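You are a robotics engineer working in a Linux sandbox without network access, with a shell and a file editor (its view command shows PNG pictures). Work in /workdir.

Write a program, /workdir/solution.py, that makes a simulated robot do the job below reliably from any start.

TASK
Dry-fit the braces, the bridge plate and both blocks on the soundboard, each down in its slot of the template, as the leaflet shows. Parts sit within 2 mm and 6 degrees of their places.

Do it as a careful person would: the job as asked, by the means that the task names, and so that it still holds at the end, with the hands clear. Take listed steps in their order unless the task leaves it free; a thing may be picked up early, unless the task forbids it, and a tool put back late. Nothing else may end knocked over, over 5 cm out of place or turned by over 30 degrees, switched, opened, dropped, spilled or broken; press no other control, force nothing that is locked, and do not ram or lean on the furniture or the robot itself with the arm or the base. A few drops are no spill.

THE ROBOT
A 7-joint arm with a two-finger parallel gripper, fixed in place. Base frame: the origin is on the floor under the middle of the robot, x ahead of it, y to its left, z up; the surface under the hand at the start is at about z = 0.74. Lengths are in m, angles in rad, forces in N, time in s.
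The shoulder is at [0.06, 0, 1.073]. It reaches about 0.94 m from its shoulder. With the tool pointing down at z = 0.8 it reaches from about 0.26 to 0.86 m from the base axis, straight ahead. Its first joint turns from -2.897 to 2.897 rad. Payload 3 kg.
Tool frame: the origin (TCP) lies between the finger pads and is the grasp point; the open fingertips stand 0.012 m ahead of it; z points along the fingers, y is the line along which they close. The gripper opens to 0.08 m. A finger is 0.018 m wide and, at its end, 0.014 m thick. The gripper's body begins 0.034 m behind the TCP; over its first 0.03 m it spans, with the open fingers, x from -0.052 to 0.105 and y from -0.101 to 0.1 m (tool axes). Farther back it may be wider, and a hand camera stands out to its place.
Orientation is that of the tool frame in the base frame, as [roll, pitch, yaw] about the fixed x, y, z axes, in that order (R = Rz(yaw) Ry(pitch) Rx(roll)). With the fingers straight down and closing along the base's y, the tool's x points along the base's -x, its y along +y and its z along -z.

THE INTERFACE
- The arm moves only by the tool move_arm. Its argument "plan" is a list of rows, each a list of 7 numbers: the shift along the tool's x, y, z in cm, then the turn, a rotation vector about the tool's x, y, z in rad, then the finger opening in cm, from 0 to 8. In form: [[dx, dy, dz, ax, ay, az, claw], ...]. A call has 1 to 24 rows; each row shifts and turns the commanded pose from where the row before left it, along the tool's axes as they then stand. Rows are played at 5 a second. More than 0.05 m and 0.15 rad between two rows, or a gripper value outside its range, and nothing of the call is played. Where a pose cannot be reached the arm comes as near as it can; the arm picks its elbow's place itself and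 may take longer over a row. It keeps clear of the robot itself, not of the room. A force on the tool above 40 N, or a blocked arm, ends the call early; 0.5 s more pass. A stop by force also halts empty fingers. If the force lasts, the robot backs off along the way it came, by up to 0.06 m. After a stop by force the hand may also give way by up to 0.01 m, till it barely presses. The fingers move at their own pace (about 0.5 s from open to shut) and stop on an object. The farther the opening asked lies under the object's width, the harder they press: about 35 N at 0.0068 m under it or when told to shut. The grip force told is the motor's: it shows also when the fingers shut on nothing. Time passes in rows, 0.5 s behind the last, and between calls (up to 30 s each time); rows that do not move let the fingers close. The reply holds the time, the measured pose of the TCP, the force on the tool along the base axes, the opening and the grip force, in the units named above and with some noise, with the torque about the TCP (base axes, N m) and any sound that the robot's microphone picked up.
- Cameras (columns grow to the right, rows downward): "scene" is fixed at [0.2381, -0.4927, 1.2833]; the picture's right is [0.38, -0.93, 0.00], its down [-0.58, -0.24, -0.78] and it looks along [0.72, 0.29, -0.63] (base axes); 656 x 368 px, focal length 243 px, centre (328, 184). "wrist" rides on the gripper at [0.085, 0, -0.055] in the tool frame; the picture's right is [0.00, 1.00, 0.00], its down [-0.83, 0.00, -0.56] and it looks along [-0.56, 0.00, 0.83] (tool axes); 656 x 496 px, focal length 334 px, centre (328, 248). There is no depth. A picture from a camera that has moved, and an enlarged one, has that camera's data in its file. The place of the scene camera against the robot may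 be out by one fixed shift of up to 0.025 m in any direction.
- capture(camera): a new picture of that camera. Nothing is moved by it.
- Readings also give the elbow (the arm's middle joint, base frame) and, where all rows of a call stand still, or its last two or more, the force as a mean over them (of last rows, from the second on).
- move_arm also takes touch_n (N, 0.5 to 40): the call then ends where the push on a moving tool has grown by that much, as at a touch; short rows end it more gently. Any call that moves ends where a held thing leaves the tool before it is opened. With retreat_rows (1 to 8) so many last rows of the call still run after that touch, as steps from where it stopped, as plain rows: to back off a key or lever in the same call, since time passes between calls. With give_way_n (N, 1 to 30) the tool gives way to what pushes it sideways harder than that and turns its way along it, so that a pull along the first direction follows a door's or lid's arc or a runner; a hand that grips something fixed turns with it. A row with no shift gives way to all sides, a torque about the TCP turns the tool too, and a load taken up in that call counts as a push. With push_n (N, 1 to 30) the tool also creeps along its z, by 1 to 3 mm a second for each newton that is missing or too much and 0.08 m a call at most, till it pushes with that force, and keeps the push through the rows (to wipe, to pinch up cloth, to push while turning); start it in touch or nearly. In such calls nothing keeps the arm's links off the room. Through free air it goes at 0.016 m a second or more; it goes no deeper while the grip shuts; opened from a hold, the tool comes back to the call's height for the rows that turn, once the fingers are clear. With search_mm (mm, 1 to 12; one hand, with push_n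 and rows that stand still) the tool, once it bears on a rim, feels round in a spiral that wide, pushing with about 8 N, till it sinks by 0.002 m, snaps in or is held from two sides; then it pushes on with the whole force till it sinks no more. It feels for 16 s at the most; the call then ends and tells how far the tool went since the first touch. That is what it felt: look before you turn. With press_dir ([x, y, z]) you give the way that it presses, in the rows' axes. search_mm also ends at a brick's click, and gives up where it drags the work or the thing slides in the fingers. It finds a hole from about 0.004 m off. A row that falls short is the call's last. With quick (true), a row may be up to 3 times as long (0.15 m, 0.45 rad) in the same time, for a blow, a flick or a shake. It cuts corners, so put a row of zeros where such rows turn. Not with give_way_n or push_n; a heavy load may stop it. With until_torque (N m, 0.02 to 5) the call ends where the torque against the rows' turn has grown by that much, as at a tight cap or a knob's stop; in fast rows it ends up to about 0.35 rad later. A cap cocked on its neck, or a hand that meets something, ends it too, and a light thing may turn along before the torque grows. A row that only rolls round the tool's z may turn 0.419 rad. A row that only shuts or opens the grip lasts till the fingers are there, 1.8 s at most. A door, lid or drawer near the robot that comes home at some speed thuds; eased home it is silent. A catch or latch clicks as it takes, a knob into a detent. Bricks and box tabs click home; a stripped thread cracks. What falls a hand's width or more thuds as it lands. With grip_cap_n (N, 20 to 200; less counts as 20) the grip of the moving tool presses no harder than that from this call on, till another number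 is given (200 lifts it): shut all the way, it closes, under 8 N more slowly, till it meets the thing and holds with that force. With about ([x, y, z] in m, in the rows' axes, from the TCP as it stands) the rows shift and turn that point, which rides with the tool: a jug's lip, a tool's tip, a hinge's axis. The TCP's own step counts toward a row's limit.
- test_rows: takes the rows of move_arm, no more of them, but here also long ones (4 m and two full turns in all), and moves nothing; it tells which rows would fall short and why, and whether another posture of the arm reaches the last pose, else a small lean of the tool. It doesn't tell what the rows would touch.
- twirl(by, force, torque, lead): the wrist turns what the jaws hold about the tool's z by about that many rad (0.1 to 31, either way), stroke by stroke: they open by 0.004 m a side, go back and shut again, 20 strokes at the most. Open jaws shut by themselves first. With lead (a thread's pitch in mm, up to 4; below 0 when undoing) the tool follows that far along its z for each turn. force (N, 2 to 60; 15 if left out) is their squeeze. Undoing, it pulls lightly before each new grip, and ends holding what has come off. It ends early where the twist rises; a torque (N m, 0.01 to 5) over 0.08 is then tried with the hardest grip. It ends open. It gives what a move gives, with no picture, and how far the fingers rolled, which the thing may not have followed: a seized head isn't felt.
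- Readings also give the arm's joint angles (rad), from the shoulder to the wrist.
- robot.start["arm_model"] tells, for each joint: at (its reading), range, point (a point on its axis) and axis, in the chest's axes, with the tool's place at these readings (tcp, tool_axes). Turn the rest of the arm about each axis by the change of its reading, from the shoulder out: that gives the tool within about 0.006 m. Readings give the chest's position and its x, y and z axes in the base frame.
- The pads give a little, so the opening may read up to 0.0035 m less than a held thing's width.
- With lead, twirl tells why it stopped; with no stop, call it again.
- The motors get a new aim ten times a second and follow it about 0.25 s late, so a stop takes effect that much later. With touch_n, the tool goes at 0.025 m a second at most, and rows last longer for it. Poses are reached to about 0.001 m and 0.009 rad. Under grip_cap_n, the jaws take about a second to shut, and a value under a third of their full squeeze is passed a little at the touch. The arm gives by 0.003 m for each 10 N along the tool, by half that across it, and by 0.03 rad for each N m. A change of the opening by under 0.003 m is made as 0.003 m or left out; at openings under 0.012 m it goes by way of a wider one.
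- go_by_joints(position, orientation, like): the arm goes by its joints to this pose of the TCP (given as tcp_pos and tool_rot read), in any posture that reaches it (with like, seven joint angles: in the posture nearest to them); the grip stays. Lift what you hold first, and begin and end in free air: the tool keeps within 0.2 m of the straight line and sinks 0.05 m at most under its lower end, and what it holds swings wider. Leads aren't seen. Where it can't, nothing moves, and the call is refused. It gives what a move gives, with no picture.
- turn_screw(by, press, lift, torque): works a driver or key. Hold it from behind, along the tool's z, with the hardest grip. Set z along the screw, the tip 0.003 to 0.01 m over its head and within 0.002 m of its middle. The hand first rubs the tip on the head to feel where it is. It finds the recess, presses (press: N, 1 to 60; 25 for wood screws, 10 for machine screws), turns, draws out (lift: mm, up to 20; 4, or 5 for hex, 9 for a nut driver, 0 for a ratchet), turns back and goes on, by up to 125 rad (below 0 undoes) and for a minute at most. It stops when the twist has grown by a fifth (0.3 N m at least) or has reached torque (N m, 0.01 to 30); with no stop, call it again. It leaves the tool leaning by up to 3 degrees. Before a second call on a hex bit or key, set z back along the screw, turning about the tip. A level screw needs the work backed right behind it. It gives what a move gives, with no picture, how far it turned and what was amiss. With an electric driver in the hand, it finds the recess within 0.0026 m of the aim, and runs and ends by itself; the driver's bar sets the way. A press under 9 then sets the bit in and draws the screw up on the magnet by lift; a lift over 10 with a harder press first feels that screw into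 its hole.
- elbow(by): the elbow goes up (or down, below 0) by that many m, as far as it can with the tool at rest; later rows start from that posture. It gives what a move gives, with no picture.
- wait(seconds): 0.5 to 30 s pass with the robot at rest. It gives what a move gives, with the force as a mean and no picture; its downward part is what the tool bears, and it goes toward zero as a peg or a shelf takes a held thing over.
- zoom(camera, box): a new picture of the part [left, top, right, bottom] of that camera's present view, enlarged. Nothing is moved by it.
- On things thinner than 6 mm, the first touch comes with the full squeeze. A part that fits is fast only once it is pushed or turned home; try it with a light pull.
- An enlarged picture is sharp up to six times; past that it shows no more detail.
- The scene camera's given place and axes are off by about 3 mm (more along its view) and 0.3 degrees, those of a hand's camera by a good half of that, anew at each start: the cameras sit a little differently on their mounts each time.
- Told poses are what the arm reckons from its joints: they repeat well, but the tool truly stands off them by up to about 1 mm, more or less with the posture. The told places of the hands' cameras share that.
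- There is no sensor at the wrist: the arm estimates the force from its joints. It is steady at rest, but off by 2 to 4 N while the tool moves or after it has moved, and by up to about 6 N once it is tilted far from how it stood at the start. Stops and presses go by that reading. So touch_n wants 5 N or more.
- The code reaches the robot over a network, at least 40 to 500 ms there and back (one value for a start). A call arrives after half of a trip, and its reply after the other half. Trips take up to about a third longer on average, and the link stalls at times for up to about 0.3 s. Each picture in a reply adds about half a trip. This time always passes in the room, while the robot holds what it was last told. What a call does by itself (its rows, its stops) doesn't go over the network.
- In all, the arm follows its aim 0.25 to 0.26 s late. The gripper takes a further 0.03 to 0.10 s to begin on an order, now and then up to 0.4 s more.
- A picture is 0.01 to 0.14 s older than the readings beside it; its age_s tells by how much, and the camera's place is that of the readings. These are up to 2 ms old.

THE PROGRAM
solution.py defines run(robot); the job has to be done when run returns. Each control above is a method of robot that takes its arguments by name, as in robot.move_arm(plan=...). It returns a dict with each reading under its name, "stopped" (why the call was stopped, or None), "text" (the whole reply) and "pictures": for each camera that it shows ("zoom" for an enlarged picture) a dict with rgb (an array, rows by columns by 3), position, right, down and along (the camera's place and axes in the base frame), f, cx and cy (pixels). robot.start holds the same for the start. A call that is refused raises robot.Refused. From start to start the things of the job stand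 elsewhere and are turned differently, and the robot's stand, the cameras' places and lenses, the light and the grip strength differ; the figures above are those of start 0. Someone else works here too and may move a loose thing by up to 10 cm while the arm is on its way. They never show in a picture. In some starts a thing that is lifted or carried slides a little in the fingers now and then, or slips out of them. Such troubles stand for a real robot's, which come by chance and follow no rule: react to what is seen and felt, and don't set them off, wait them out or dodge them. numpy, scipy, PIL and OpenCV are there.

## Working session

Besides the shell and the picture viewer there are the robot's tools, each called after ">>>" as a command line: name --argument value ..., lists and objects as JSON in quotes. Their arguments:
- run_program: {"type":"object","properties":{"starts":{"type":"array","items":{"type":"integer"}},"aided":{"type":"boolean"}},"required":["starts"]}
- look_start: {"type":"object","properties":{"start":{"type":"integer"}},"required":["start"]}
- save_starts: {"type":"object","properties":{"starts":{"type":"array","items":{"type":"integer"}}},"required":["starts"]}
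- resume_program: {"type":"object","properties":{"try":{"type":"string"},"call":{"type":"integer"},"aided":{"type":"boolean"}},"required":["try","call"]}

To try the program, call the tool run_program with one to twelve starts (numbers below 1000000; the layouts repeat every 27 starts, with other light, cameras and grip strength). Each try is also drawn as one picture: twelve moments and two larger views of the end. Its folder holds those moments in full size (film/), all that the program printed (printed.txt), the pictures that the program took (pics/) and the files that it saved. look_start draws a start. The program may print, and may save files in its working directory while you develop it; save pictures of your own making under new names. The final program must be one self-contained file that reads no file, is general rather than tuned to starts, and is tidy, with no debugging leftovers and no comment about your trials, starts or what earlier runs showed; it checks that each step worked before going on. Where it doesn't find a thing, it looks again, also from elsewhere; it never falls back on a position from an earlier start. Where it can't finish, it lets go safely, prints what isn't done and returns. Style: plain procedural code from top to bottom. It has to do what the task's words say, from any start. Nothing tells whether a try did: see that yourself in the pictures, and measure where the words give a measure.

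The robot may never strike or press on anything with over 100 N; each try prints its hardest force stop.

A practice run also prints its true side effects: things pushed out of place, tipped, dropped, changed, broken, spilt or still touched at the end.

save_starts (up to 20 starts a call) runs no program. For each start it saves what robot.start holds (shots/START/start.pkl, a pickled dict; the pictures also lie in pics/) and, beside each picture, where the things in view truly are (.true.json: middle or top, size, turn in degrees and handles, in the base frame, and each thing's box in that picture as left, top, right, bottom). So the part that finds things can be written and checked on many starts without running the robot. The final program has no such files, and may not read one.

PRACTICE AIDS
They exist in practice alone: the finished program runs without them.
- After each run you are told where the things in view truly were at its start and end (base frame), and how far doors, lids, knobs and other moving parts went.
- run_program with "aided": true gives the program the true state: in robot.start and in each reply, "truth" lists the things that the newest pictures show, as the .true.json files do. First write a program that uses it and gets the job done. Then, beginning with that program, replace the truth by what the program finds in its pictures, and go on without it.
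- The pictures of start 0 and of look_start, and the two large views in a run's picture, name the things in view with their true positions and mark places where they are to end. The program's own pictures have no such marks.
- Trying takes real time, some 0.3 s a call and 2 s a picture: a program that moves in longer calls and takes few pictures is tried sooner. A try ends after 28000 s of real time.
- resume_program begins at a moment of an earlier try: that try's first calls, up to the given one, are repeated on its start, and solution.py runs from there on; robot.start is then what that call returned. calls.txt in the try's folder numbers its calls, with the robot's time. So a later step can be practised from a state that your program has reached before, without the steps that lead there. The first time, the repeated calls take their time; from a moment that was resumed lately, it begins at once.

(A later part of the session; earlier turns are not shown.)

```bash
cd /workdir; cat src/d_parts.py src/e_move.py
```

```text
# ---------------------------------------------------------------- finding the parts

@dataclass(eq=False)
class Part:
    kind: str
    pose: np.ndarray
    slot: tuple = None      # the slot that it sits in
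    seen: object = None     # the last picture that showed it
    stray: bool = False     # whether it rests on anything else than the flat bench


def body(part):
    return apply(part.pose, corners(part.kind))


def underside(part):
    """The way that a lying part's underside faces."""
    return -(part.pose @ lying_frame(part.kind))[:3, 2]


def outline_points(pic, kind, pose):
    """Points along a part's outline in the picture and the outline's directions, in the part's frame."""
    shape = corners(kind)
    pixels = project(pic, apply(pose, shape))
    hull = cv2.convexHull(pixels.astype(np.float32), returnPoints=False).ravel()
    points, directions = [], []
    for a, b in zip(hull, np.roll(hull, -1)):
        edge = shape[b] - shape[a]
        count = int(min(np.linalg.norm(pixels[b] - pixels[a]) / 2.5, np.linalg.norm(edge) / MM, 40) + 0.7)
        points += [shape[a] + (k + 0.5) / count * edge for k in range(count)]
        directions += [edge / np.linalg.norm(edge)] * count
    return np.reshape(points, (-1, 3)), np.reshape(directions, (-1, 3))


def wood_edges(pic, points, directions, reach):
    """Where the wood ends across these outline points: the normals, the offsets, and whether it ends there at all."""
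    normals, offsets, (inside, _, outside) = search_across(pic, pic.chroma, points, directions, reach, 1)
    # Colour bleeds into shadows, so the edge is set where the wood's share of the light is half.
    at = project(pic, points)[:, None] + (offsets[:, None] + np.arange(-3, 3.1, 0.5))[..., None] * normals[:, None]
    wood = (sample(pic.chroma, at) - outside[:, None]) * sample(pic.light, at)
    offsets += np.clip(wood / np.maximum(wood[:, :1], 1), 0, 1).sum(1) / 2 - 3.25
    return normals, offsets, (inside - outside > 0.04) & (inside > 0.08)


def fit_part(pic, kind, pose, hidden, spread, reaches, lowest=-1):
    """Fit a part's outline, from a lowest height up, to the edges of the wood's colour.

    Gives the pose, the share of the outline that is in view, and the share of that which agrees.
    """
    clear = cv2.erode((pic.free & ~hidden).astype(np.float32), np.ones((3, 3)), borderValue=0)
    share = [0.0]

    def measure(now, reach):
        points, directions = outline_points(pic, kind, now)
        view = points[:, 2] > lowest
        if view.any():
            view &= sample(clear, project(pic, apply(now, points))) > 0.99
        if not view.any():
            return points[view], None, None, view[view]
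        share[0] = view.mean()
        return points[view], *wood_edges(pic, apply(now, points[view]), directions[view] @ now[:3, :3].T, reach)

    pose, miss = fit_pose(pic, pose, spread, reaches, measure)
    allowed = 1.2 + 0.4 * MM * pic.f / np.linalg.norm(pose[:3, 3] - pic.camera[:3, 3])
    return pose, share[0], (miss < allowed).mean() if len(miss) else 0.0


def wood_patches(job, pic, hidden, red, level, strength, join):
    """The patches of red or of pale wood as they lie on a level, seen from above.

    Gives the patches as masks of a grid, the grid's cells that are in view and its corner.
    """
    r, g, b = cv2.split(cv2.GaussianBlur(pic.rgb, (0, 0), 1))
    hue = (r - g) / np.maximum(r - b, 1)
    low, high = (0.56, 0.88) if red else (0.2, 0.56)
    rows, columns = np.indices(hidden.shape)
    rays = np.dstack([columns - pic.centre[0], rows - pic.centre[1], 0 * rows + pic.f]) @ pic.camera[:3, :3].T
    steep = rays[..., 2] < -0.5 * np.linalg.norm(rays, axis=2)
    corner, cells = apply(job.board, (0, 0, level)) - (0.38, 0.55, 0), (int(0.72 / CELL), int(1.15 / CELL))
    seen = from_above(pic, pic.free & steep & ~hidden, corner, cells, CELL) > 0.99
    wood = seen & (from_above(pic, (pic.chroma > strength) & (hue > low) & (hue < high), corner, cells, CELL) > 0.5)
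    count, labels = cv2.connectedComponents(cv2.dilate(np.uint8(wood), np.ones((join, join))))
    large = np.flatnonzero(np.bincount(labels[wood], minlength=count) > 80)
    return [wood & (labels == label) for label in large], seen, corner


def patch_middle(patch, corner):
    return corner + CELL * np.r_[np.argwhere(patch).mean(0)[::-1], 0]


def best_matches(pic, patch, seen, corner, kinds, plate_lift, least_length):
    """The kinds and poses whose outlines cover most of a patch of wood and least else, seen from above."""
    cells = np.argwhere(patch)[:, ::-1]
    low, high = np.maximum(cells.min(0) - 25, 0), cells.max(0) + 26
    window = np.s_[low[1]:high[1], low[0]:high[0]]
    worth = np.where(patch[window], 1, -1.0 * seen[window]).astype(np.float32)
    middle = patch_middle(patch, corner)
    best = {}
    for kind in kinds:
        length, shape, plate = SIZES[kind][0] * MM, corners(kind), kind == "bridge plate"
        foot = corner[2] + plate_lift * plate
        waist = foot + SIZES[kind][2] * MM / 2
        for yaw in np.arange(0, 2 * np.pi if plate or ON_SIDE in kind else np.pi, 5 * MM / length):
            if np.ptp(cells @ [np.cos(yaw), np.sin(yaw)]) * CELL < least_length * length:
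                continue
            pose = frame((*cast(pic, middle, waist)[:2], foot), (0, 0, yaw))
            outline = cast(pic, apply(pose, shape), corner[2])[:, :2]
            width, height = np.int32(np.ptp(outline, axis=0) / CELL) + 1
            if height > worth.shape[0] or width > worth.shape[1]:
                continue
            mask = paint(np.zeros((height, width), np.float32), [(outline - outline.min(0)) / CELL])
            _, score, _, at = cv2.minMaxLoc(cv2.matchTemplate(worth, mask, cv2.TM_CCORR))
            key = kind, ON_SIDE in kind and yaw >= np.pi
            if score > max(best.get(key, [0])[0], 0.3 * mask.sum()):
                shift = corner[:2] + (low + at) * CELL - outline.min(0)
                pose[:2, 3] = cast(pic, middle + (*shift, 0), waist)[:2]
                best[key] = (score, kind, pose)
    ranked = sorted(best.values(), key=lambda b: -b[0])
    return [b[1:] for b in ranked if b[0] > 0.75 * ranked[0][0]]


def end_signs(pic, kind, pose, hidden):
    """For both ends of a part: 1 if the wood ends there, -1 if it doesn't, 0 if that can't be seen."""
    length, _, height = np.array(SIZES[kind]) * MM
    side = 10 * MM * (kind == "bridge plate")
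    spots = np.array([[(end * (length / 2 + past), side, min(height, 4 * MM)) for past in (-6 * MM, 6 * MM)]
                      for end in (-1, 1)])
    pixels = project(pic, apply(pose, spots))
    seen = sample(pic.free & ~hidden, pixels).min(1) > 0.99
    inside, beyond = sample(pic.chroma, pixels).T
    beyond *= ~(sample(cover(pic, [apply(pose, corners(kind))], 2), pixels[:, 1]) > 0)
    return seen * np.where(inside > beyond + 0.04, 1, -1)


def explained(job, pic, *more):
    """The pixels of the known parts, of the leaflet, of the plate's rest and of some more bodies."""
    bodies = [body(p) for p in job.parts if p is not job.held] + [apply(job.board, span_corners(LEAFLET_PLACE))]
    if job.riser is not None:
        bodies.append(apply(job.riser, span_corners(RISER_SPAN)))
    return cover(pic, bodies + list(more), 2)


def near_side(job, pose):
    return (inverse(job.board) @ pose)[0, 3] < FAR_SIDE


def find_new_parts(job, pic):
    """Explain the wood on the bench that no known part accounts for."""
    hidden = explained(job, pic, apply(job.board, span_corners(BOARD_SPAN)))
    for kinds in (RED_WOOD, PALE_WOOD):
        patches, seen, corner = wood_patches(job, pic, hidden, kinds is RED_WOOD, -BOARD, 0.09, 3)
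        for patch in patches:
            for _ in range(4):
                lift = RISER * (job.riser is None)
                guesses = best_matches(pic, patch, seen, corner, kinds, lift, 0.75) if patch.sum() > 80 else []
                if not guesses:
                    break
                fits = [(kind, *fit_part(pic, kind, pose, hidden, RESTING, [6 * MM, 4 * MM, 2 * MM, 2 * MM]))
                        for kind, pose in guesses]
                kind, pose, share, agree = max(fits, key=lambda f: f[3] + 0.1 * (f is fits[0]))
                outline = cover(pic, [apply(pose, corners(kind))], 2)
                patch &= from_above(pic, outline, corner, seen.shape[::-1], CELL) == 0
                whole = share > 0.8 if "block" in kind else end_signs(pic, kind, pose, hidden).min() > 0
                if whole and share > 0.6 and agree > 0.7 and near_side(job, pose):
                    job.parts.append(Part(kind, pose, seen=pic))
                    hidden |= outline


def past_board(job, point):
    """How far a point lies outside of the board's edge, seen from above."""
    low, high = np.array(BOARD_SPAN).T * MM
    return (abs(apply(inverse(job.board), point) - (low + high) / 2) - (high - low) / 2)[:2].max()


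def stray_patches(job, pic, kind, near):
    """The unexplained patches of a part's colour, the nearest first. One at the board's edge may lie on either level."""
    red, found = kind in RED_WOOD, []
    for level in (-BOARD, TEMPLATE):
        patches, seen, corner = wood_patches(job, pic, explained(job, pic), red, level, 0.2 if red else 0.14, 15)
        found += [(patch_middle(p, corner), p, seen, corner) for p in patches
                  if np.sign(level) * past_board(job, patch_middle(p, corner)) < 15 * MM]
    return sorted(found, key=lambda f: np.linalg.norm(f[0][:2] - near[:2]))


def fit_stray(job, pic, kind, near):
    """The part of this kind next to a place, however it lies, and how well its outline agrees."""
    best, plate, hidden = (None, 0), kind == "bridge plate", explained(job, pic)
    kinds = [kind] + [kind + ON_SIDE] * (not plate) + [kind + ON_END] * ("block" in kind)
    nearest = stray_patches(job, pic, kind, near)[:2]
    for patch in [found[1:] for found in nearest if np.linalg.norm(found[0] - nearest[0][0]) < 50 * MM]:
        for lift in (0, RISER) if plate and job.riser is None else (0,):
            for guess, pose in best_matches(pic, *patch, kinds, lift, 0.5):
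                for spread, doubt in ((RESTING, 0), (FALLEN, 0.15)):
                    fit, share, agree = fit_part(pic, guess, pose, hidden, spread, [8 * MM, 4 * MM, 2 * MM, MM])
                    fit[2, 3] += max(0, pose[2, 3] - apply(fit, corners(guess))[:, 2].min())
                    debug("  stray", guess, lift, inverse(job.board) @ fit, share, agree)
                    if share > 0.4 and agree - doubt > best[1] and near_side(job, fit):
                        clear = spread is RESTING and agree > 0.75 and fit[2, 3] < job.board[2, 3]
                        best = (Part(guess, fit, seen=pic, stray=not clear), agree - doubt)
    return best


def update_parts(job, pic):
    """Check the loose parts that a picture shows well, forget those that are gone and add new ones."""
    for part in [p for p in job.parts if not (p.slot or p.stray)]:
        ray = part.pose[:3, 3] - pic.camera[:3, 3]
        if ray @ ray > -SEEN_WELL * ray[2] or apply(inverse(pic.camera), body(part))[:, 2].min() < 15 * MM:
            continue
        others = [body(p) for p in job.parts if p is not part]
        hidden = cover(pic, [apply(job.board, span_corners(BOARD_SPAN))] + others, 2)
        pose, share, agree = fit_part(pic, part.kind, part.pose, hidden, RESTING, [4 * MM, 2 * MM, 1.5 * MM])
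        if share < 0.35:
            continue
        if agree < 0.55 or ("block" not in part.kind and end_signs(pic, part.kind, pose, hidden).min() < 0):
            job.parts.remove(part)
        elif agree > 0.7:
            part.pose, part.seen = pose, pic
    find_new_parts(job, pic)


def notch_side(pic, part):
    """A cross brace's kind and the end (1 or -1) that its notch lies toward, or None if that isn't clear."""
    _, width, height = np.array(SIZES[part.kind]) * MM
    near = np.sign(apply(inverse(part.pose), pic.camera[:3, 3])[1]) * width / 2
    colour, left = pic.rgb[..., 0] - pic.rgb[..., 2], {}
    for kind, y, z in (("lower cross brace", -near, 0.72 * height), ("upper cross brace", near, 0.25 * height)):
        for end in (1, -1):
            spots = [(end * NOTCH_AT + x * MM, y, z) for x in (-1.5, 0, 1.5, -14, -10, 10, 14)]
            values = sample(colour, project(pic, apply(part.pose, spots)))
            left[kind, end] = values[:3].mean() / max(np.median(values[3:]), 1)
    first, second = sorted(left, key=left.get)[:2]
    return first if left[first] < 0.55 and left[second] > left[first] + 0.25 else None


# ---------------------------------------------------------------- room for the hand

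def box(pose, span):
    """A box as its middle's pose and its half sizes."""
    span = np.array(span) * MM
    return pose @ frame(span.mean(1)), (span[:, 1] - span[:, 0]) / 2


def part_box(kind, pose):
    length, width, height = SIZES[kind]
    return box(pose, [(-length / 2, length / 2), (-width / 2, width / 2), (0, height)])


def hand_boxes(opening):
    half = opening / MM / 2
    fingers = [[(-x, x), sorted((side * (half + inner), side * (half + outer))), heights]
               for x, inner, outer, heights in FINGER_SPANS for side in (-1, 1)]
    return [box(np.eye(4), span) for span in fingers + HAND_SPANS]


def fixed_boxes(job):
    leaflet = job.board @ frame((LEAFLET_FOOT, 0, -BOARD), (0, LEAFLET_LEAN, 0))
    bench = [(-900, 500), (-1200, 700), (-90, -BOARD / MM)]
    boxes = [box(job.board, span) for span in [bench, BOARD_SPAN] + FURNITURE] + [box(leaflet, LEAFLET_SPAN)]
    return boxes if job.riser is None else boxes + [box(job.riser, RISER_SPAN)]


def obstacles(job, but):
    """The boxes of the bench, the other fixed things, and all parts but one."""
    return fixed_boxes(job) + [part_box(p.kind, p.pose) for p in job.parts if p is not but]


def gaps(tools, riders, boxes):
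    """The gap between each of some boxes and those that ride on the tool, for each tool pose."""
    mine = (np.array(tools)[:, None] @ np.array([b[0] for b in riders]))[:, :, None]
    relative = inverse(np.array([b[0] for b in boxes])) @ mine
    turn, shift = relative[..., :3, :3], relative[..., :3, 3]
    own, other = np.array([b[1] for b in riders])[:, None], np.array([b[1] for b in boxes])
    base, columns = np.eye(3), np.moveaxis(turn, -1, 0)
    widest = np.full(shift.shape[:-1], -np.inf)
    for axis in [*base, *columns, *(np.cross(b, c) for b in base for c in columns)]:
        axis = np.broadcast_to(axis, shift.shape)
        norm = np.linalg.norm(axis, axis=-1)
        room = (abs((axis * shift).sum(-1)) - (abs(axis) * other).sum(-1)
                - (abs(np.einsum("...i,...ij->...j", axis, turn)) * own).sum(-1))
        widest = np.maximum(widest, np.where(norm > 0.05, room / np.maximum(norm, 0.05), -np.inf))
    return widest.min(1)


def reach_left(job, stance):
    """How much farther the arm could stretch there; -1 if its wrist or its last joint can't take that stance."""
    x, y, z = apply(inverse(tool_pose(stance)), job.shoulder)
    aside, back = np.hypot(x, y) - WRIST_ASIDE, -z - WRIST_BACK
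    span = np.hypot(aside, back)
    if not 0.25 < span < ARM_REACH:
        return -1
    bend = np.arctan2(aside, back) - np.arccos((FOREARM ** 2 + span ** 2 - UPPER_ARM ** 2) / (2 * FOREARM * span))
    facing = stance[3] - np.arctan2(stance[1], stance[0] - job.shoulder[0])
    twist = facing + wrap(np.arctan2(y, x) - facing)
    return ARM_REACH - span if bend > LEAST_BEND and TWIST_RANGE[0] < twist < TWIST_RANGE[1] else -1


def in_reach(job, stance):
    return reach_left(job, stance) > 0


# ---------------------------------------------------------------- moving

def note(job, reply):
    job.tool = frame(reply["tcp_pos"], Rotation.from_euler("xyz", reply["tool_rot"]).as_rotvec())
    job.opening, job.joints, job.time = reply["opening"], reply["joint angles"], reply["t"]


def take_stand(job):
    """Count further moves from where the hand is now."""
    job.aim, job.stance = job.tool, stance_of(job.tool)


def between(start, waypoints, step, turn_step):
    """Stances along straight lines through the waypoints."""
    stances = []
    for goal in waypoints:
        count = max(1, np.linalg.norm(goal[:3] - start[:3]) / step, np.linalg.norm(goal[3:] - start[3:]) / turn_step)
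        stances.extend(np.linspace(start, goal, int(np.ceil(count - 1e-6)) + 1)[1:])
        start = goal
    return stances


def lag(job, pose):
    """The shift and the turn by which the hand misses a pose; None if it hasn't got there at all."""
    miss = inverse(pose) @ job.tool
    shift, turn = miss[:3, 3], Rotation.from_matrix(miss[:3, :3]).as_rotvec()
    return np.array([shift, turn]) if np.linalg.norm(shift) < 6 * MM and np.linalg.norm(turn) < 0.05 else None


def move(job, waypoints, step=35 * MM, **options):
    """Move through the waypoints. Tells whether the hand got to the end without a stop."""
    stances = between(job.stance, waypoints, step, 0.13)
    for first in range(0, len(stances), 24):
        poses = [job.aim] + [tool_pose(s) for s in stances[first:first + 24]]
        shifts = [inverse(a) @ b for a, b in zip(poses, poses[1:])]
        rows = [[*map(float, s[:3, 3] * 100), *map(float, Rotation.from_matrix(s[:3, :3]).as_rotvec()), job.claw * 100]
                for s in shifts]
        reply = job.robot.move_arm(plan=rows, **options)
        note(job, reply)
        if not reply["stopped"] and lag(job, poses[-1]) is None:
            note(job, job.robot.wait(seconds=1))
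        if reply["stopped"] or lag(job, poses[-1]) is None:
            take_stand(job)
            return False
        # The rows are relative, so the aim is kept from drifting away from the readings.
        job.aim, job.stance = poses[-1] @ frame(*0.2 * lag(job, poses[-1])), stances[first:first + 24][-1]
    return True


def raised(stance, by):
    return stance + (0, 0, by, 0, 0)


def set_claw(job, opening):
    job.claw = float(opening)
    return move(job, [job.stance])


def highest(job, stance, level):
    """The stance raised as near to a level as the arm reaches."""
    lifted = (raised(stance, by) for by in np.linspace(level - stance[2], 0, 10))
    return next((s for s in lifted if in_reach(job, s)), stance)


def clearance(job, stances):
    """How near the hand and what it holds come to anything in these stances."""
    riders = hand_boxes(max(job.opening, job.claw))
    if job.held:
        riders.append(part_box(job.held.kind, job.grip))
    return gaps([tool_pose(s) for s in stances], riders, obstacles(job, job.held)).min()


def find_way(job, goal):
    """Waypoints up, across and down to a stance, as low as is clear for the hand and what it holds, or None.

    Where the straight way won't do, the hand makes its turn nearer to the robot.
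    """
    best, most_room = None, min(0, clearance(job, [raised(job.stance, 0.1)]) - 2 * MM)
    for rise, (radius, leaning) in product((0, 15, 30, 50, 80, 120, 170), [(None, 1), *product((0.68, 0.58), (0, 1))]):
        level = max(job.stance[2], goal[2]) + rise * MM
        way = [highest(job, end, level) for end in (job.stance, goal)]
        if radius:
            middle = (job.stance + goal)[:2]
            way[1:1] = [np.r_[middle * radius / np.linalg.norm(middle), level, end[3], leaning * end[4]] for end in way]
        stances = between(way[0], way[1:], 20 * MM, 0.1)
        if all(in_reach(job, s) for s in stances[2:]) and (room := clearance(job, stances)) > most_room + MM:
            best, most_room = way + [goal], room
        if most_room > 10 * MM:
            break
    return best


def pace(job):
    """The length of a row in free air. Blocks are tall and go slowly, so that they land upright if they fall."""
    return (18 if job.held and "block" in job.held.kind else 35) * MM


def travel(job, goal):
    way = find_way(job, goal)
    return way is not None and move(job, way, pace(job))


def straighten_arm(job):
    """The elbow wanders sideways from move to move: bring it back up before a joint comes to its end."""
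    if abs(job.joints[2]) < 0.8 and abs(job.joints[4]) < 1.6 and job.joints[5] > 0.1:
        return
    if not travel(job, HOME):
        move(job, [raised(job.stance, HOME[2] - job.stance[2]), HOME])
    if np.linalg.norm(job.tool[:3, 3] - HOME[:3]) < 0.07:
        try:
            note(job, job.robot.go_by_joints(position=HOME[:3].tolist(), orientation=[np.pi, 0, np.pi], like=HOME_POSTURE))
        except job.robot.Refused:
            return
        take_stand(job)


def view_stance(point, distance, yaw, tilt):
    """The stance from which the camera looks at a point, along a heading and tilted up from straight down."""
    stance = np.r_[0, 0, 0, yaw, tilt - CAMERA_TILT]
    along = np.array([np.sin(tilt) * np.cos(yaw), np.sin(tilt) * np.sin(yaw), -np.cos(tilt)])
    stance[:3] = point - distance * along - apply(tool_pose(stance), CAMERA_AT)
    return stance_of(tool_pose(stance))


def look_at(job, point, distance, yaw, tilt):
    """A picture of a point, taken from as near to the wanted view as the arm reaches."""
    job.claw = 0.08
    straighten_arm(job)
    for turn, extra in product((0, 0.5, -0.5, 1, -1, 2, -2), (0, 0.2, 0.4, 0.6)):
        stance = view_stance(point, distance, yaw + turn, tilt + extra)
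        way = in_reach(job, stance) and clearance(job, [stance]) > 12 * MM and find_way(job, stance)
        if way:
            move(job, way)
            break
    return snap(job)
```

```bash
cd /workdir; cat src/f_cal.py src/g_plan.py
```

```text
# ---------------------------------------------------------------- getting ready

def find_board(job):
    """Find the template: in the first picture, or else from high above other places."""
    pic = develop(job, job.robot.start["pictures"]["wrist"])
    for y in (0, -0.25, 0.25, None):
        board, score = match_soundboard(pic, np.array([0.6, 0, 0.74 + BOARD]), 0.35, np.arange(60) * 6 * DEG, 6 * MM)
        board, score = match_soundboard(pic, board[:3, 3], 0.02, heading(board) + np.arange(-5, 6) * DEG, 2 * MM)
        board, count = fit_template(pic, board, ~pic.free, [5 * MM] * 3 + [0.005, 0.005, 0.02], [3 * MM, 2 * MM, MM, MM])
        if score > 0.6 and count > 300:
            job.board = frame(board[:3, 3], (0, 0, heading(board)))
            return True
        if y is not None:
            move(job, [view_stance(np.array([0.6, y, 0.74]), 0.4, 0, 0.4)])
            pic = snap(job)
    return False


def calibrate(job):
    """Feel the template's height, then find the camera's mounting error and the light's colour."""
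    spot = np.r_[apply(job.board, (0, 35 * MM, TEMPLATE + TIP)), heading(job.board), 0]
    straighten_arm(job)
    job.claw = 0
    if not (travel(job, raised(spot, 30 * MM)) and move(job, [raised(spot, 10 * MM)], 5 * MM, touch_n=6)):
        return False
    if move(job, [raised(spot, -12 * MM)], MM, touch_n=5):
        return False
    note(job, job.robot.wait(seconds=0.5))
    job.board[2, 3] = job.tool[2, 3] - TIP - TEMPLATE
    move(job, [raised(job.stance, 40 * MM)])

    views, bench = [], []
    around = np.array([(x, y, -BOARD) for x in np.arange(-0.35, 0.15, 0.01) for y in np.arange(-0.5, 0.5, 0.01)
                       if x < -0.19 or abs(y) > 0.28])
    for yaw in (90, 0, -90):
        pic = look_at(job, job.board[:3, 3], 0.2, heading(job.board) + yaw * DEG, CAMERA_TILT)
        board, count = fit_template(pic, job.board, ~pic.free, [5 * MM] * 3 + [0.01] * 3, [4 * MM, 3 * MM, 2 * MM, MM, MM])
        if count > 300:
            views.append((pic.told, inverse(pic.camera) @ board))
        pixels = project(pic, apply(job.board, around))
        bench.extend(sample(pic.rgb, pixels)[sample(pic.free, pixels) > 0.99])
    if len(views) < 2:
        return False
    marks = np.array([(x, y, 0) for x in (-0.06, 0.06) for y in (-0.06, 0.06)])

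    def misfit(x):
        places = apply(job.board @ frame((*x[6:8], 0), (0, 0, x[8])), marks)
        errors = [apply(told @ frame(x[:3], x[3:6]) @ seen, marks) - places for told, seen in views]
        return np.r_[np.ravel(errors) / (0.5 * MM), x[:3] / (3 * MM), x[3:6] / 0.004]

    x = least_squares(misfit, np.zeros(9)).x
    job.mount, job.board = frame(x[:3], x[3:6]), job.board @ frame((*x[6:8], 0), (0, 0, x[8]))
    job.white = np.float32(1 / np.median(bench / (np.mean(bench, 1, keepdims=True) + 1e-3), 0))
    return True


def new_job(robot):
    job = SimpleNamespace(robot=robot, mount=np.eye(4), white=np.ones(3, np.float32), parts=[], held=None, grip=None,
                          board=None, riser=None, claw=0.08, width=0, waiting=[], failed=[], lost_at=[],
                          stood_at=np.zeros(3))
    note(job, robot.start)
    take_stand(job)
    job.shoulder = np.add(robot.start["chest position"], robot.start["arm_model"]["point"][1])
    return job


# ---------------------------------------------------------------- choosing grasps

def grasp(part, hold, squeezed, width, opening, fits, cost):
    """A way to grip a part.

    Once gripped, the part has the pose squeezed, and hold is the tool's pose in that frame. fits tells whether
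    the part can go into its slot like that; serves lists the grasps that this one makes room for.
    """
    return SimpleNamespace(part=part, kind=part.kind, hold=hold, squeezed=squeezed, stance=stance_of(squeezed @ hold),
                           width=width * MM, opening=opening * MM, fits=fits, cost=cost, goal=None, serves=[])


def tip_heights(part, on_rest, tight, lean, skew, endways):
    """How far over a part's underside the lowest point of the fingertips may be, in mm."""
    height, steep = SIZES[part.kind][2], abs(lean) < 0.2
    if part.kind == "bridge plate":
        return [tips for tips in [-0.3] * int(steep) + [-3, -6, -9] * on_rest if not skew or tips + 18 * abs(np.sin(lean)) < 1.5]
    if part.kind.endswith("block"):
        return [height - 28] + [height - 17] * (tight and not steep) if abs(skew) < 0.5 else []
    if endways:
        return [] if skew else [max(1.5, height - 28)]
    if part.stray or LYING in part.kind or not steep:
        return [max(2, height - 28)]
    return [4.8] + [height - 7] * (tight and height > 12)


def breadth(part, fingers):
    """How far apart, in mm, fingers about a level frame have to be to pass a part."""
    outline = np.pad(footprint(part.kind), ((0, 0), (0, 1)))
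    x, y, _ = apply(inverse(fingers) @ part.pose, np.linspace(outline, np.roll(outline, -1, 0), 100)).T / MM
    return round(2 * abs(y[abs(x) < 10]).max(), 1)


def grasps(part, on_rest, spare):
    """The ways to grip a part with so many mm to spare between the fingers. A skew grip turns it as it closes."""
    length, width, _ = SIZES[part.kind]
    block, plate, ready = "block" in part.kind, part.kind == "bridge plate", not part.stray and LYING not in part.kind
    most = 48 if plate else 19 if block else length / 2 - 0.7 * min(45, 0.255 * length)
    offsets = np.linspace(-most, most, 5 if block else 2 * int(min(most / 3, 12)) + 1)
    places = [(s, 0, yaw, width) for s in offsets for yaw in (0, 180)]
    places += [(0, aside, yaw, length) for aside in [0] + [-8, -4, 4, 8] * (not block) for yaw in (90, -90) if length < 70]
    skews = np.array((0, -10, 10, -20, 20, -30, 30) if plate else (0, -20, 20, -40, 40) if length < 70 else (0,)) * DEG
    for (s, aside, yaw, held), skew in product(places, skews):
        # A finger that meets one of the plate's slanted ends would drive it away.
        if plate and abs(s) + 0.3 * abs(skew) / DEG > most + 0.1:
            continue
        # On its rest the plate has to turn about a point near its middle, or it would tip off.
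        pivot, endways = 0.3 * s if on_rest else s, held != width
        squeezed = part.pose @ frame((pivot * MM, 0, 0), (0, 0, skew)) @ frame((-pivot * MM, 0, 0))
        opening = breadth(part, squeezed @ frame((s * MM, 0, 0), (0, 0, yaw * DEG))) + spare
        for lean in LEANS:
            for tips in tip_heights(part, on_rest, spare < 8, lean, skew, endways):
                point = np.array([s, aside, tips + 9 * abs(np.sin(lean))]) * MM
                hold = tool_pose(np.r_[point, yaw * DEG, lean]) @ frame((0, 0, -TIP))
                fits = ready and abs(lean) < 0.2 and (block or not endways) and not (plate and (skew or tips < -1))
                cost = abs(lean) / 0.15 + abs(skew) / 0.08 + abs(s) / (0.25 * length) + 2 * endways + min(tips, 0) / 6
                yield grasp(part, hold, squeezed, held, opening, fits, cost + abs(aside) / 2 + 8 - spare)


def righting_grasps(part, spare):
    """The ways to grip a short fallen part at a slant, so that the hand can give it a quarter turn toward upright.

    Down at the bench the hand can't make the whole quarter turn: a brace tips the rest of the way by itself.
    """
    length, width, height = SIZES[part.kind]
    for lean in (45, 40) * (LYING in part.kind and length < 70):
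        if "block" in part.kind:
            x, y, _ = lying_frame(part.kind)[2, :3] * max(16.5 - height / 2, height / 2 - 13.5)
            hold = tool_pose(np.r_[x * MM, y * MM, (max(length, width) - 10) * MM, np.arctan2(-y, -x), lean * DEG])
            squeezed, held = part.pose @ lying_frame(part.kind), min(length, width)
        else:
            hold = fingertip_pose((0, 0, 0), -90 * DEG, (69 - lean) * DEG)
            picking = fingertip_pose((0, (width / 2 - 6) * MM, 0.3 * MM), -90 * DEG, -lean * DEG)
            squeezed, held = part.pose @ picking @ inverse(hold), length
        option = grasp(part, hold, squeezed, held, held + 2 * spare, False, -lean / 5 - spare)
        option.kind = family(part.kind)
        yield option


def hand_gaps(job, stances, opening, part):
    """How near the hand comes to the fixed things and to each other part, in each stance."""
    tools, riders = [tool_pose(s) for s in stances], hand_boxes(opening)
    bench, board, *others = fixed_boxes(job)
    x, _, thickness, heights = FINGER_SPANS[0]
    swept_tips = box(np.eye(4), [(-x, x), np.array([-1, 1]) * (opening / MM / 2 + thickness), heights])
    fixed = gaps(tools, riders[2:], [bench, board] + others).min(1)
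    beside_board = body(part)[:, 2].min() < job.board[2, 3] - 5 * MM
    fixed = np.minimum(fixed, gaps(tools, [swept_tips], others + [board] * bool(beside_board)).min(1))
    near = [p for p in job.parts if p is not part and np.linalg.norm(p.pose[:2, 3] - part.pose[:2, 3]) < 0.35]
    return fixed, gaps(tools, riders, [part_box(p.kind, p.pose) for p in near] + [bench])[:, :-1], near


def squeeze_cost(gap):
    return np.where(gap > 1.5 * MM, np.maximum(0, 7 * MM - gap) / MM, np.inf)


def pick_options(job, part):
    """All grasps of a part that the arm reaches, with their costs and the parts that are in their way."""
    on_rest = job.riser is None and bool(part.pose[2, 3] - job.board[2, 3] + BOARD > RISER - 2 * MM) and not part.stray
    found = []
    for spare in (8, 4.5):
        options = [o for o in (*grasps(part, on_rest, spare), *righting_grasps(part, spare))
                   if o.opening <= 0.08 and in_reach(job, o.stance) and in_reach(job, raised(o.stance, HOVER))]
        for opening in {o.opening for o in options}:
            group = [o for o in options if o.opening == opening]
            fixed, loose, near = hand_gaps(job, [o.stance for o in group], opening, part)
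            for option, to_fixed, to_loose in zip(group, fixed, loose):
                option.blockers = [p for p, gap in zip(near, to_loose) if gap <= 1.5 * MM]
                option.cost += squeeze_cost(min([to_fixed, *to_loose[to_loose > 1.5 * MM]]))
                option.cost += max(0, 4 - reach_left(job, option.stance) / (3 * MM))
                option.cost += 4 * sum(np.allclose(option.stance, s, 0, 0.012) for s in job.failed)
        found += [o for o in options if np.isfinite(o.cost)]
        if any(o.cost < 4 and not o.blockers for o in found):
            break
    return sorted(found, key=lambda o: o.cost)


def slot_goals(job, slot):
    """The poses that a slot's part may end in."""
    pose = job.board @ slot_pose(slot)
    one_way = slot[0] == "bridge plate" or "cross" in slot[0]
    return [pose] if one_way else [pose, pose @ frame(turn=(0, 0, np.pi))]


def plan_fitting(job, options, slot):
    """Give each grasp the goal to which it can take its part straight away, if any, and add the cost of that."""
    extra = np.full(len(options), np.inf)
    for goal in slot_goals(job, slot):
        stances = [stance_of(goal @ option.hold) for option in options]
        usable = [i for i, stance in enumerate(stances) if options[i].fits and in_reach(job, stance)
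                  and apply(inverse(options[i].hold), corners(slot[0]))[:, 0].max() < IN_VIEW]
        for width in {options[i].width for i in usable}:
            group = [i for i in usable if options[i].width == width][:80]
            ghost = Part(slot[0], goal)
            fixed, loose, _ = hand_gaps(job, [stances[i] for i in group], width + 6 * MM, ghost)
            for i, gap in zip(group, np.column_stack([fixed, loose]).min(1)):
                cost = squeeze_cost(gap + MM) + abs(stances[i][3] - options[i].stance[3]) / 3
                if cost < extra[i]:
                    extra[i], options[i].goal = cost, goal
    for option, cost in zip(options, extra):
        option.cost += cost if option.goal is not None else 30 if slot[0] == "bridge plate" else 12


def on_free_bench(job, points):
    """Whether points lie over the stretch of the bench where parts may be set down."""
    low, high = np.array(PARKING).T * MM
    places = apply(inverse(job.board), points)[..., :2]
    return np.all((places > low) & (places < high))


def parking_places(job, part, hold, opening):
    """Free places on the bench for a part that is held like this, the best first.

    At a good place the part can be gripped anew from either end, and it is in the way of no waiting grasp.
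    """
    length, _, height = np.array(SIZES[part.kind]) * MM
    others = obstacles(job, part)[1:]
    others += [(tool_pose(o.stance) @ pose, half) for o in job.waiting for pose, half in hand_boxes(o.opening)]
    low, high = np.array(PARKING).T * MM
    places = np.array([job.board @ frame((x, y, -BOARD), (0, 0, turn * DEG)) for turn in range(0, 360, 45)
                       for x in np.arange(low[0], high[0], 0.03) for y in np.arange(low[1], high[1], 0.04)])
    room = gaps(places, [part_box(part.kind, np.eye(4))], others).min(1)
    ends = [(-length / 2, 0, 0), (length / 2, 0, 0)]
    usable = np.array([free > 15 * MM and 0.5 < np.hypot(*p[:2, 3]) < 0.79 and on_free_bench(job, apply(p, ends))
                       and in_reach(job, stance_of(p @ hold)) for p, free in zip(places, room)])
    turned = np.array([stance_of(p @ hold)[3] for p in places]) - stance_of(part.pose @ hold)[3]
    away = np.linalg.norm(places[:, :2, 3] - part.pose[:2, 3], axis=1)
    score = np.minimum(room, 0.04 + height) - 0.03 * away - 0.004 * abs(turned) - ~usable
    best = np.argsort(-score)[:400]
    places, score, usable = places[best], score[best], usable[best]
    usable &= gaps(places @ hold, hand_boxes(opening), others).min(1) > 10 * MM
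    regrips = [o.squeezed @ o.hold for o in righting_grasps(Part(part.kind, np.eye(4)), 0)] or [
        tool_pose((x, 0, max(height - 16 * MM, 14 * MM), yaw, 0)) for x, yaw in ((-length / 4, 0), (length / 4, np.pi))]
    for regrip in regrips:
        tools = places @ regrip
        clear = gaps(tools, hand_boxes(opening), others).min(1) > 5 * MM
        score += 0.03 * (clear & [in_reach(job, stance_of(tool)) for tool in tools])
    return [places[i] for i in np.argsort(-score) if usable[i]][:12]
```

```bash
cd /workdir; cat src/h_hand.py
```

```text
# ---------------------------------------------------------------- picking and placing

def holding(job):
    return -4 * MM < job.opening - job.width < 3 * MM


def touch_down(job, stance, past):
    """Go down to a stance and a little past it, till something is touched, and ease off."""
    move(job, [raised(stance, -past)], MM, touch_n=8)
    move(job, [raised(stance, job.tool[2, 3] - stance[2] + MM)])


def pick(job, option):
    """Go down from above a part, grip it and lift it."""
    part, stance = option.part, option.stance
    job.claw, job.width, job.waiting = float(option.opening), option.width, option.serves
    if move(job, [raised(stance, 20 * MM)], 10 * MM, touch_n=8):
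        move(job, [stance], 2 * MM, touch_n=8)
    if job.tool[2, 3] < stance[2] + 3 * MM:
        if not set_claw(job, 0):
            set_claw(job, 0)        # fingertips that catch on the bench halt the fingers
        if not option.fits and option.width / 2 < job.opening < option.opening - 4 * MM:
            job.width = job.opening
        if holding(job):
            if part.kind == "bridge plate" and job.riser is None and not part.stray:
                job.riser = part.pose
            part.kind, part.pose = option.kind, option.squeezed
            job.held, job.grip = part, inverse(job.tool) @ part.pose
            return move(job, [raised(stance, 25 * MM)], 8 * MM) and holding(job)
    return False


def let_go(job):
    """Open the fingers a little and rise straight up."""
    if job.held:
        job.held.pose = job.tool @ job.grip
    job.held = None
    set_claw(job, min(0.08, max(job.width, job.opening) + 6 * MM))
    move(job, [raised(job.stance, 45 * MM)], 10 * MM)


def locate_held(job, pic):
    """Measure how the part lies in the fingers. Tells whether it still lies as it was gripped."""
    kind, expected = job.held.kind, job.tool @ job.grip
    hidden = cover(pic, [body(p) for p in job.parts if p is not job.held], 1)
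    pose, share, agree = fit_part(pic, kind, expected, hidden, IN_HAND, [4 * MM, 2 * MM, MM, MM])
    debug("held", inverse(expected) @ pose, share, agree, end_signs(pic, kind, pose, hidden))
    job.grip = inverse(job.tool) @ pose
    ends = "block" in kind or end_signs(pic, kind, pose, hidden).min() >= 0
    return agree > 0.7 and ends and np.linalg.norm(pose[:3, 3] - expected[:3, 3]) < 3 * MM


def seen_board(job, pic):
    """The board's pose as this picture shows it, if it shows enough of the template's lines."""
    bodies = [apply(job.tool @ job.grip, corners(p.kind)) if p is job.held else body(p) for p in job.parts]
    hidden = cover(pic, bodies, 1)
    board, count = fit_template(pic, job.board, hidden, [MM] * 3 + [0.002] * 3, [2.5 * MM, 1.5 * MM, MM])
    debug("board", inverse(job.board) @ board, count)
    return board if count >= 35 else job.board


def feel_in(job, stance, slack=0.2 * MM):
    """If the hand stands higher than a stance, press lightly and feel round till the part has dropped into its slot."""
    for enough in (slack, 1.6 * MM):
        if job.tool[2, 3] - stance[2] > enough and job.opening > 3 * MM:
            reply = job.robot.move_arm(plan=[[0] * 7] * 3, push_n=12, search_mm=3)
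            if not reply["stopped"]:
                # The arm is still sprung against the slot; a stop at a touch takes that off.
                reply = job.robot.move_arm(plan=[[0, 0, 0.1, 0, 0, 0, 0]] * 8, touch_n=2)
            note(job, reply)
            take_stand(job)
            debug("feel", (job.tool[:3, 3] - stance[:3]).round(4) / MM)


def insert(job, option):
    """Bring the held part over its slot, aim it by sight, lower it into the slot and let go.

    The plate is no thicker than the template: the fingertips stop on that, and the plate drops the rest.
    """
    part, in_board = option.part, inverse(job.board) @ option.goal
    plate = part.kind == "bridge plate"
    for allowed in (5.5 * MM if plate else 2.5 * MM, 6.5 * MM):
        if not (travel(job, raised(stance_of(option.goal @ inverse(job.grip)), 19 * MM)) and holding(job)):
            return False
        pic = snap(job)
        if not locate_held(job, pic):
            return False
        goal = seen_board(job, pic) @ in_board
        stance = stance_of(goal @ inverse(job.grip))
        move(job, [raised(stance, 16 * MM)], 1.5 * MM)
        touch_down(job, stance, 2 * MM)
        debug("down", inverse(goal) @ job.tool @ job.grip)
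        if not plate:
            feel_in(job, stance, (1.2 if "block" in part.kind else 0.2) * MM)
        if job.tool[2, 3] - stance[2] < allowed and holding(job):
            let_go(job)
            part.pose = option.goal
            return True
    return False


def park(job):
    """Set the held part down on a free place of the bench."""
    part, hold = job.held, inverse(job.grip)
    for place in parking_places(job, part, hold, job.width + 8 * MM):
        stance = stance_of(place @ hold)
        way = find_way(job, raised(stance, 15 * MM))
        if way:
            if not (holding(job) and move(job, way, pace(job)) and holding(job)):
                return False
            touch_down(job, stance, 10 * MM)
            held = holding(job)
            let_go(job)
            part.pose, part.stray = place, False
            return held
    return False


def give_up_hold(job):
    """Free the hand after a failed step: whatever it still holds is first lowered till it rests."""
    if job.held and job.opening > 3 * MM and not park(job) and job.held and job.opening > 3 * MM:
        touch_down(job, job.stance, job.stance[2] - job.board[2, 3] + BOARD)
    let_go(job)


def sits_in_slot(job, pic, part):
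    """Whether a picture shows a part down in its slot; None if it shows too little of it."""
    goal = seen_board(job, pic) @ inverse(job.board) @ part.pose
    hidden = cover(pic, [body(p) for p in job.parts if p is not part], 1)
    pose, share, agree = fit_part(pic, part.kind, goal, hidden, RESTING, [6 * MM, 4 * MM, 2 * MM, MM], 2.5 * MM)
    off = np.linalg.norm(apply(pose, corners(part.kind)) - apply(goal, corners(part.kind)), axis=1).max()
    debug("seated", part, inverse(goal) @ pose, off / MM, share, agree)
    return None if share < 0.3 else bool(agree > 0.85 and off < (2.3 if "block" in part.kind else 1.7) * MM)


def side_view(job, part, tilt=40, turn=0):
    """A picture of a part from across its length."""
    length, _, height = np.array(SIZES[part.kind]) * MM
    across = wrap(2 * heading(part.pose) + 100 * DEG) / 2 + 40 * DEG
    return look_at(job, apply(part.pose, (0, 0, height / 2)), 0.15 + 0.25 * length + height, across + turn, tilt * DEG)


def settle(job, part, slot):
    """If a part lies at its slot, see whether it is down in it. The plate is pressed home if it isn't."""
    pose, kind = part.pose, part.kind
    for goal in slot_goals(job, slot) * (kind in (slot[0], family(slot[0]))):
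        apart = min(np.abs(apply(pose @ frame(turn=(0, 0, turn)), corners(kind)) - apply(goal, corners(kind))).max()
                    for turn in (0, np.pi)[:1 + (kind != "bridge plate")])
        if apart < 6 * MM:
            part.kind, part.pose = slot[0], goal
            if kind == "bridge plate":
                stance = fingertip_stance(apply(goal, (0, 0, TEMPLATE)), heading(goal) + 90 * DEG, 0)
                if press(job, part, stance, []):
                    feel_in(job, stance)
                    move(job, [raised(job.stance, 45 * MM)], 10 * MM)
            if sits_in_slot(job, side_view(job, part), part):
                part.slot, part.stray = slot, False
                return True
            part.kind, part.pose = kind, pose
            break
    return False


# ---------------------------------------------------------------- shifting what can't be gripped

def fingertip_stance(point, yaw, lean):
    return stance_of(fingertip_pose(point, yaw, lean))


def set_tips(job, part, stance, shifts):
    """Bring the shut fingertips over a stance, if the hand has room there and for some shifts from there."""
    stances = [stance] + [stance + np.r_[shift, 0, 0] for shift in shifts]
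    fixed, loose, _ = hand_gaps(job, stances, 0, part)
    if min(fixed.min(), loose.min(initial=1)) < 2 * MM or not all(in_reach(job, s) for s in stances):
        return False
    job.claw = 0
    return travel(job, raised(stance, 18 * MM))


def press(job, part, stance, shifts):
    """Set the shut fingertips on a part. Tells whether they touch it."""
    return set_tips(job, part, stance, shifts) and not move(job, [raised(stance, -10 * MM)], MM, touch_n=6)


def stroke(job, part, stance, shifts):
    """Press the shut fingertips on a part and draw them along. Tells whether that was done."""
    if not press(job, part, stance, shifts):
        return False
    pressed = raised(stance, job.tool[2, 3] - stance[2] - MM)
    move(job, [pressed] + [pressed + np.r_[shift, 0, 0] for shift in shifts], 4 * MM, touch_n=25)
    move(job, [raised(job.stance, 45 * MM)], 10 * MM)
    return True


def roll_up(job, part):
    """Try to stand a lying brace up: press on it near its underside and roll it over that edge."""
    _, width, height = np.array(SIZES[part.kind]) * MM
    moved = frame(part.pose[:3, 1] * 20 * MM) @ part.pose
    if gaps([moved], [part_box(part.kind, np.eye(4))], obstacles(job, part)[1:]).min() < 5 * MM:
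        return False
    point, shifts = apply(part.pose, (0, width / 2 - 0.4 * height, height)), height * ROLL_PATH @ part.pose[:3, :3].T
    return any(stroke(job, part, fingertip_stance(point, heading(part.pose) + way * 90 * DEG, way * 10 * DEG), shifts)
               for way in (1, -1))


def shove(job, part, shift):
    """Push a low part along at its foot, with the shut fingers behind it. Tells whether that was done."""
    way, middle = shift / np.linalg.norm(shift), part.pose[:3, 3]
    behind = middle + way * (((body(part) - middle) @ way).min() - 4 * MM) + (0, 0, 1.5 * MM)
    for aside, (turn, half) in product((0, 8, -8), ((0, 9), (180, 9), (90, 13), (-90, 13))):
        point = behind + (aside * np.cross((0, 0, 1), way) - half * way) * MM
        stance = fingertip_stance(point, np.arctan2(way[1], way[0]) + turn * DEG, 0)
        if set_tips(job, part, stance, [shift / 2, shift]) and move(job, [stance], 2 * MM, touch_n=8):
            move(job, [stance + np.r_[shift + 4 * MM * way, 0, 0]], 4 * MM, touch_n=12)
            back = job.stance - np.r_[4 * MM * way, 0, 0]
            move(job, [back, raised(back, 45 * MM)], 10 * MM)
            return True
    return False


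def helpful_shifts(job, part, ways):
    """The shifts in these directions from a part's length that take it to where it can be gripped, the shortest first."""
    own, others = [part_box(part.kind, np.eye(4))], obstacles(job, part)[1:]
    allowed = np.minimum(gaps([part.pose], own, others)[0] - 0.5 * MM, 3 * MM)
    for distance, way in product((25, 50, 100, 150, 220), ways):
        shift = apply(frame(turn=(0, 0, heading(part.pose) + way * DEG)), (distance * MM, 0, 0))
        path = [frame(share * shift) @ part.pose for share in np.linspace(0.1, 1, 10)]
        if (on_free_bench(job, path[-1][:3, 3]) and np.all(gaps(path, own, others) > allowed)
                and any(o.blockers in ([], [part]) for o in pick_options(job, Part(part.kind, path[-1])))):
            yield shift


def shift_clear(job, part):
    """Push a part to where it can be gripped, or else draw it there: lengthwise first, as a brace tips over sideways."""
    length, _, height = np.array(SIZES[part.kind]) * MM
    if height < 16 * MM and any(shove(job, part, shift) for shift in helpful_shifts(job, part, (90, -90, 0, 180))):
        return True
    return any(stroke(job, part, fingertip_stance(apply(part.pose, (x * length, 0, height)), yaw * DEG, lean * DEG),
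                      [shift / 2, shift])
               for ways in ((0, 180), (90, -90, 45, -45, 135, -135)) for shift in helpful_shifts(job, part, ways)
               for lean, x, yaw in product((0, 15, -15), (0, 0.2, -0.2), range(0, 360, 45)))
```

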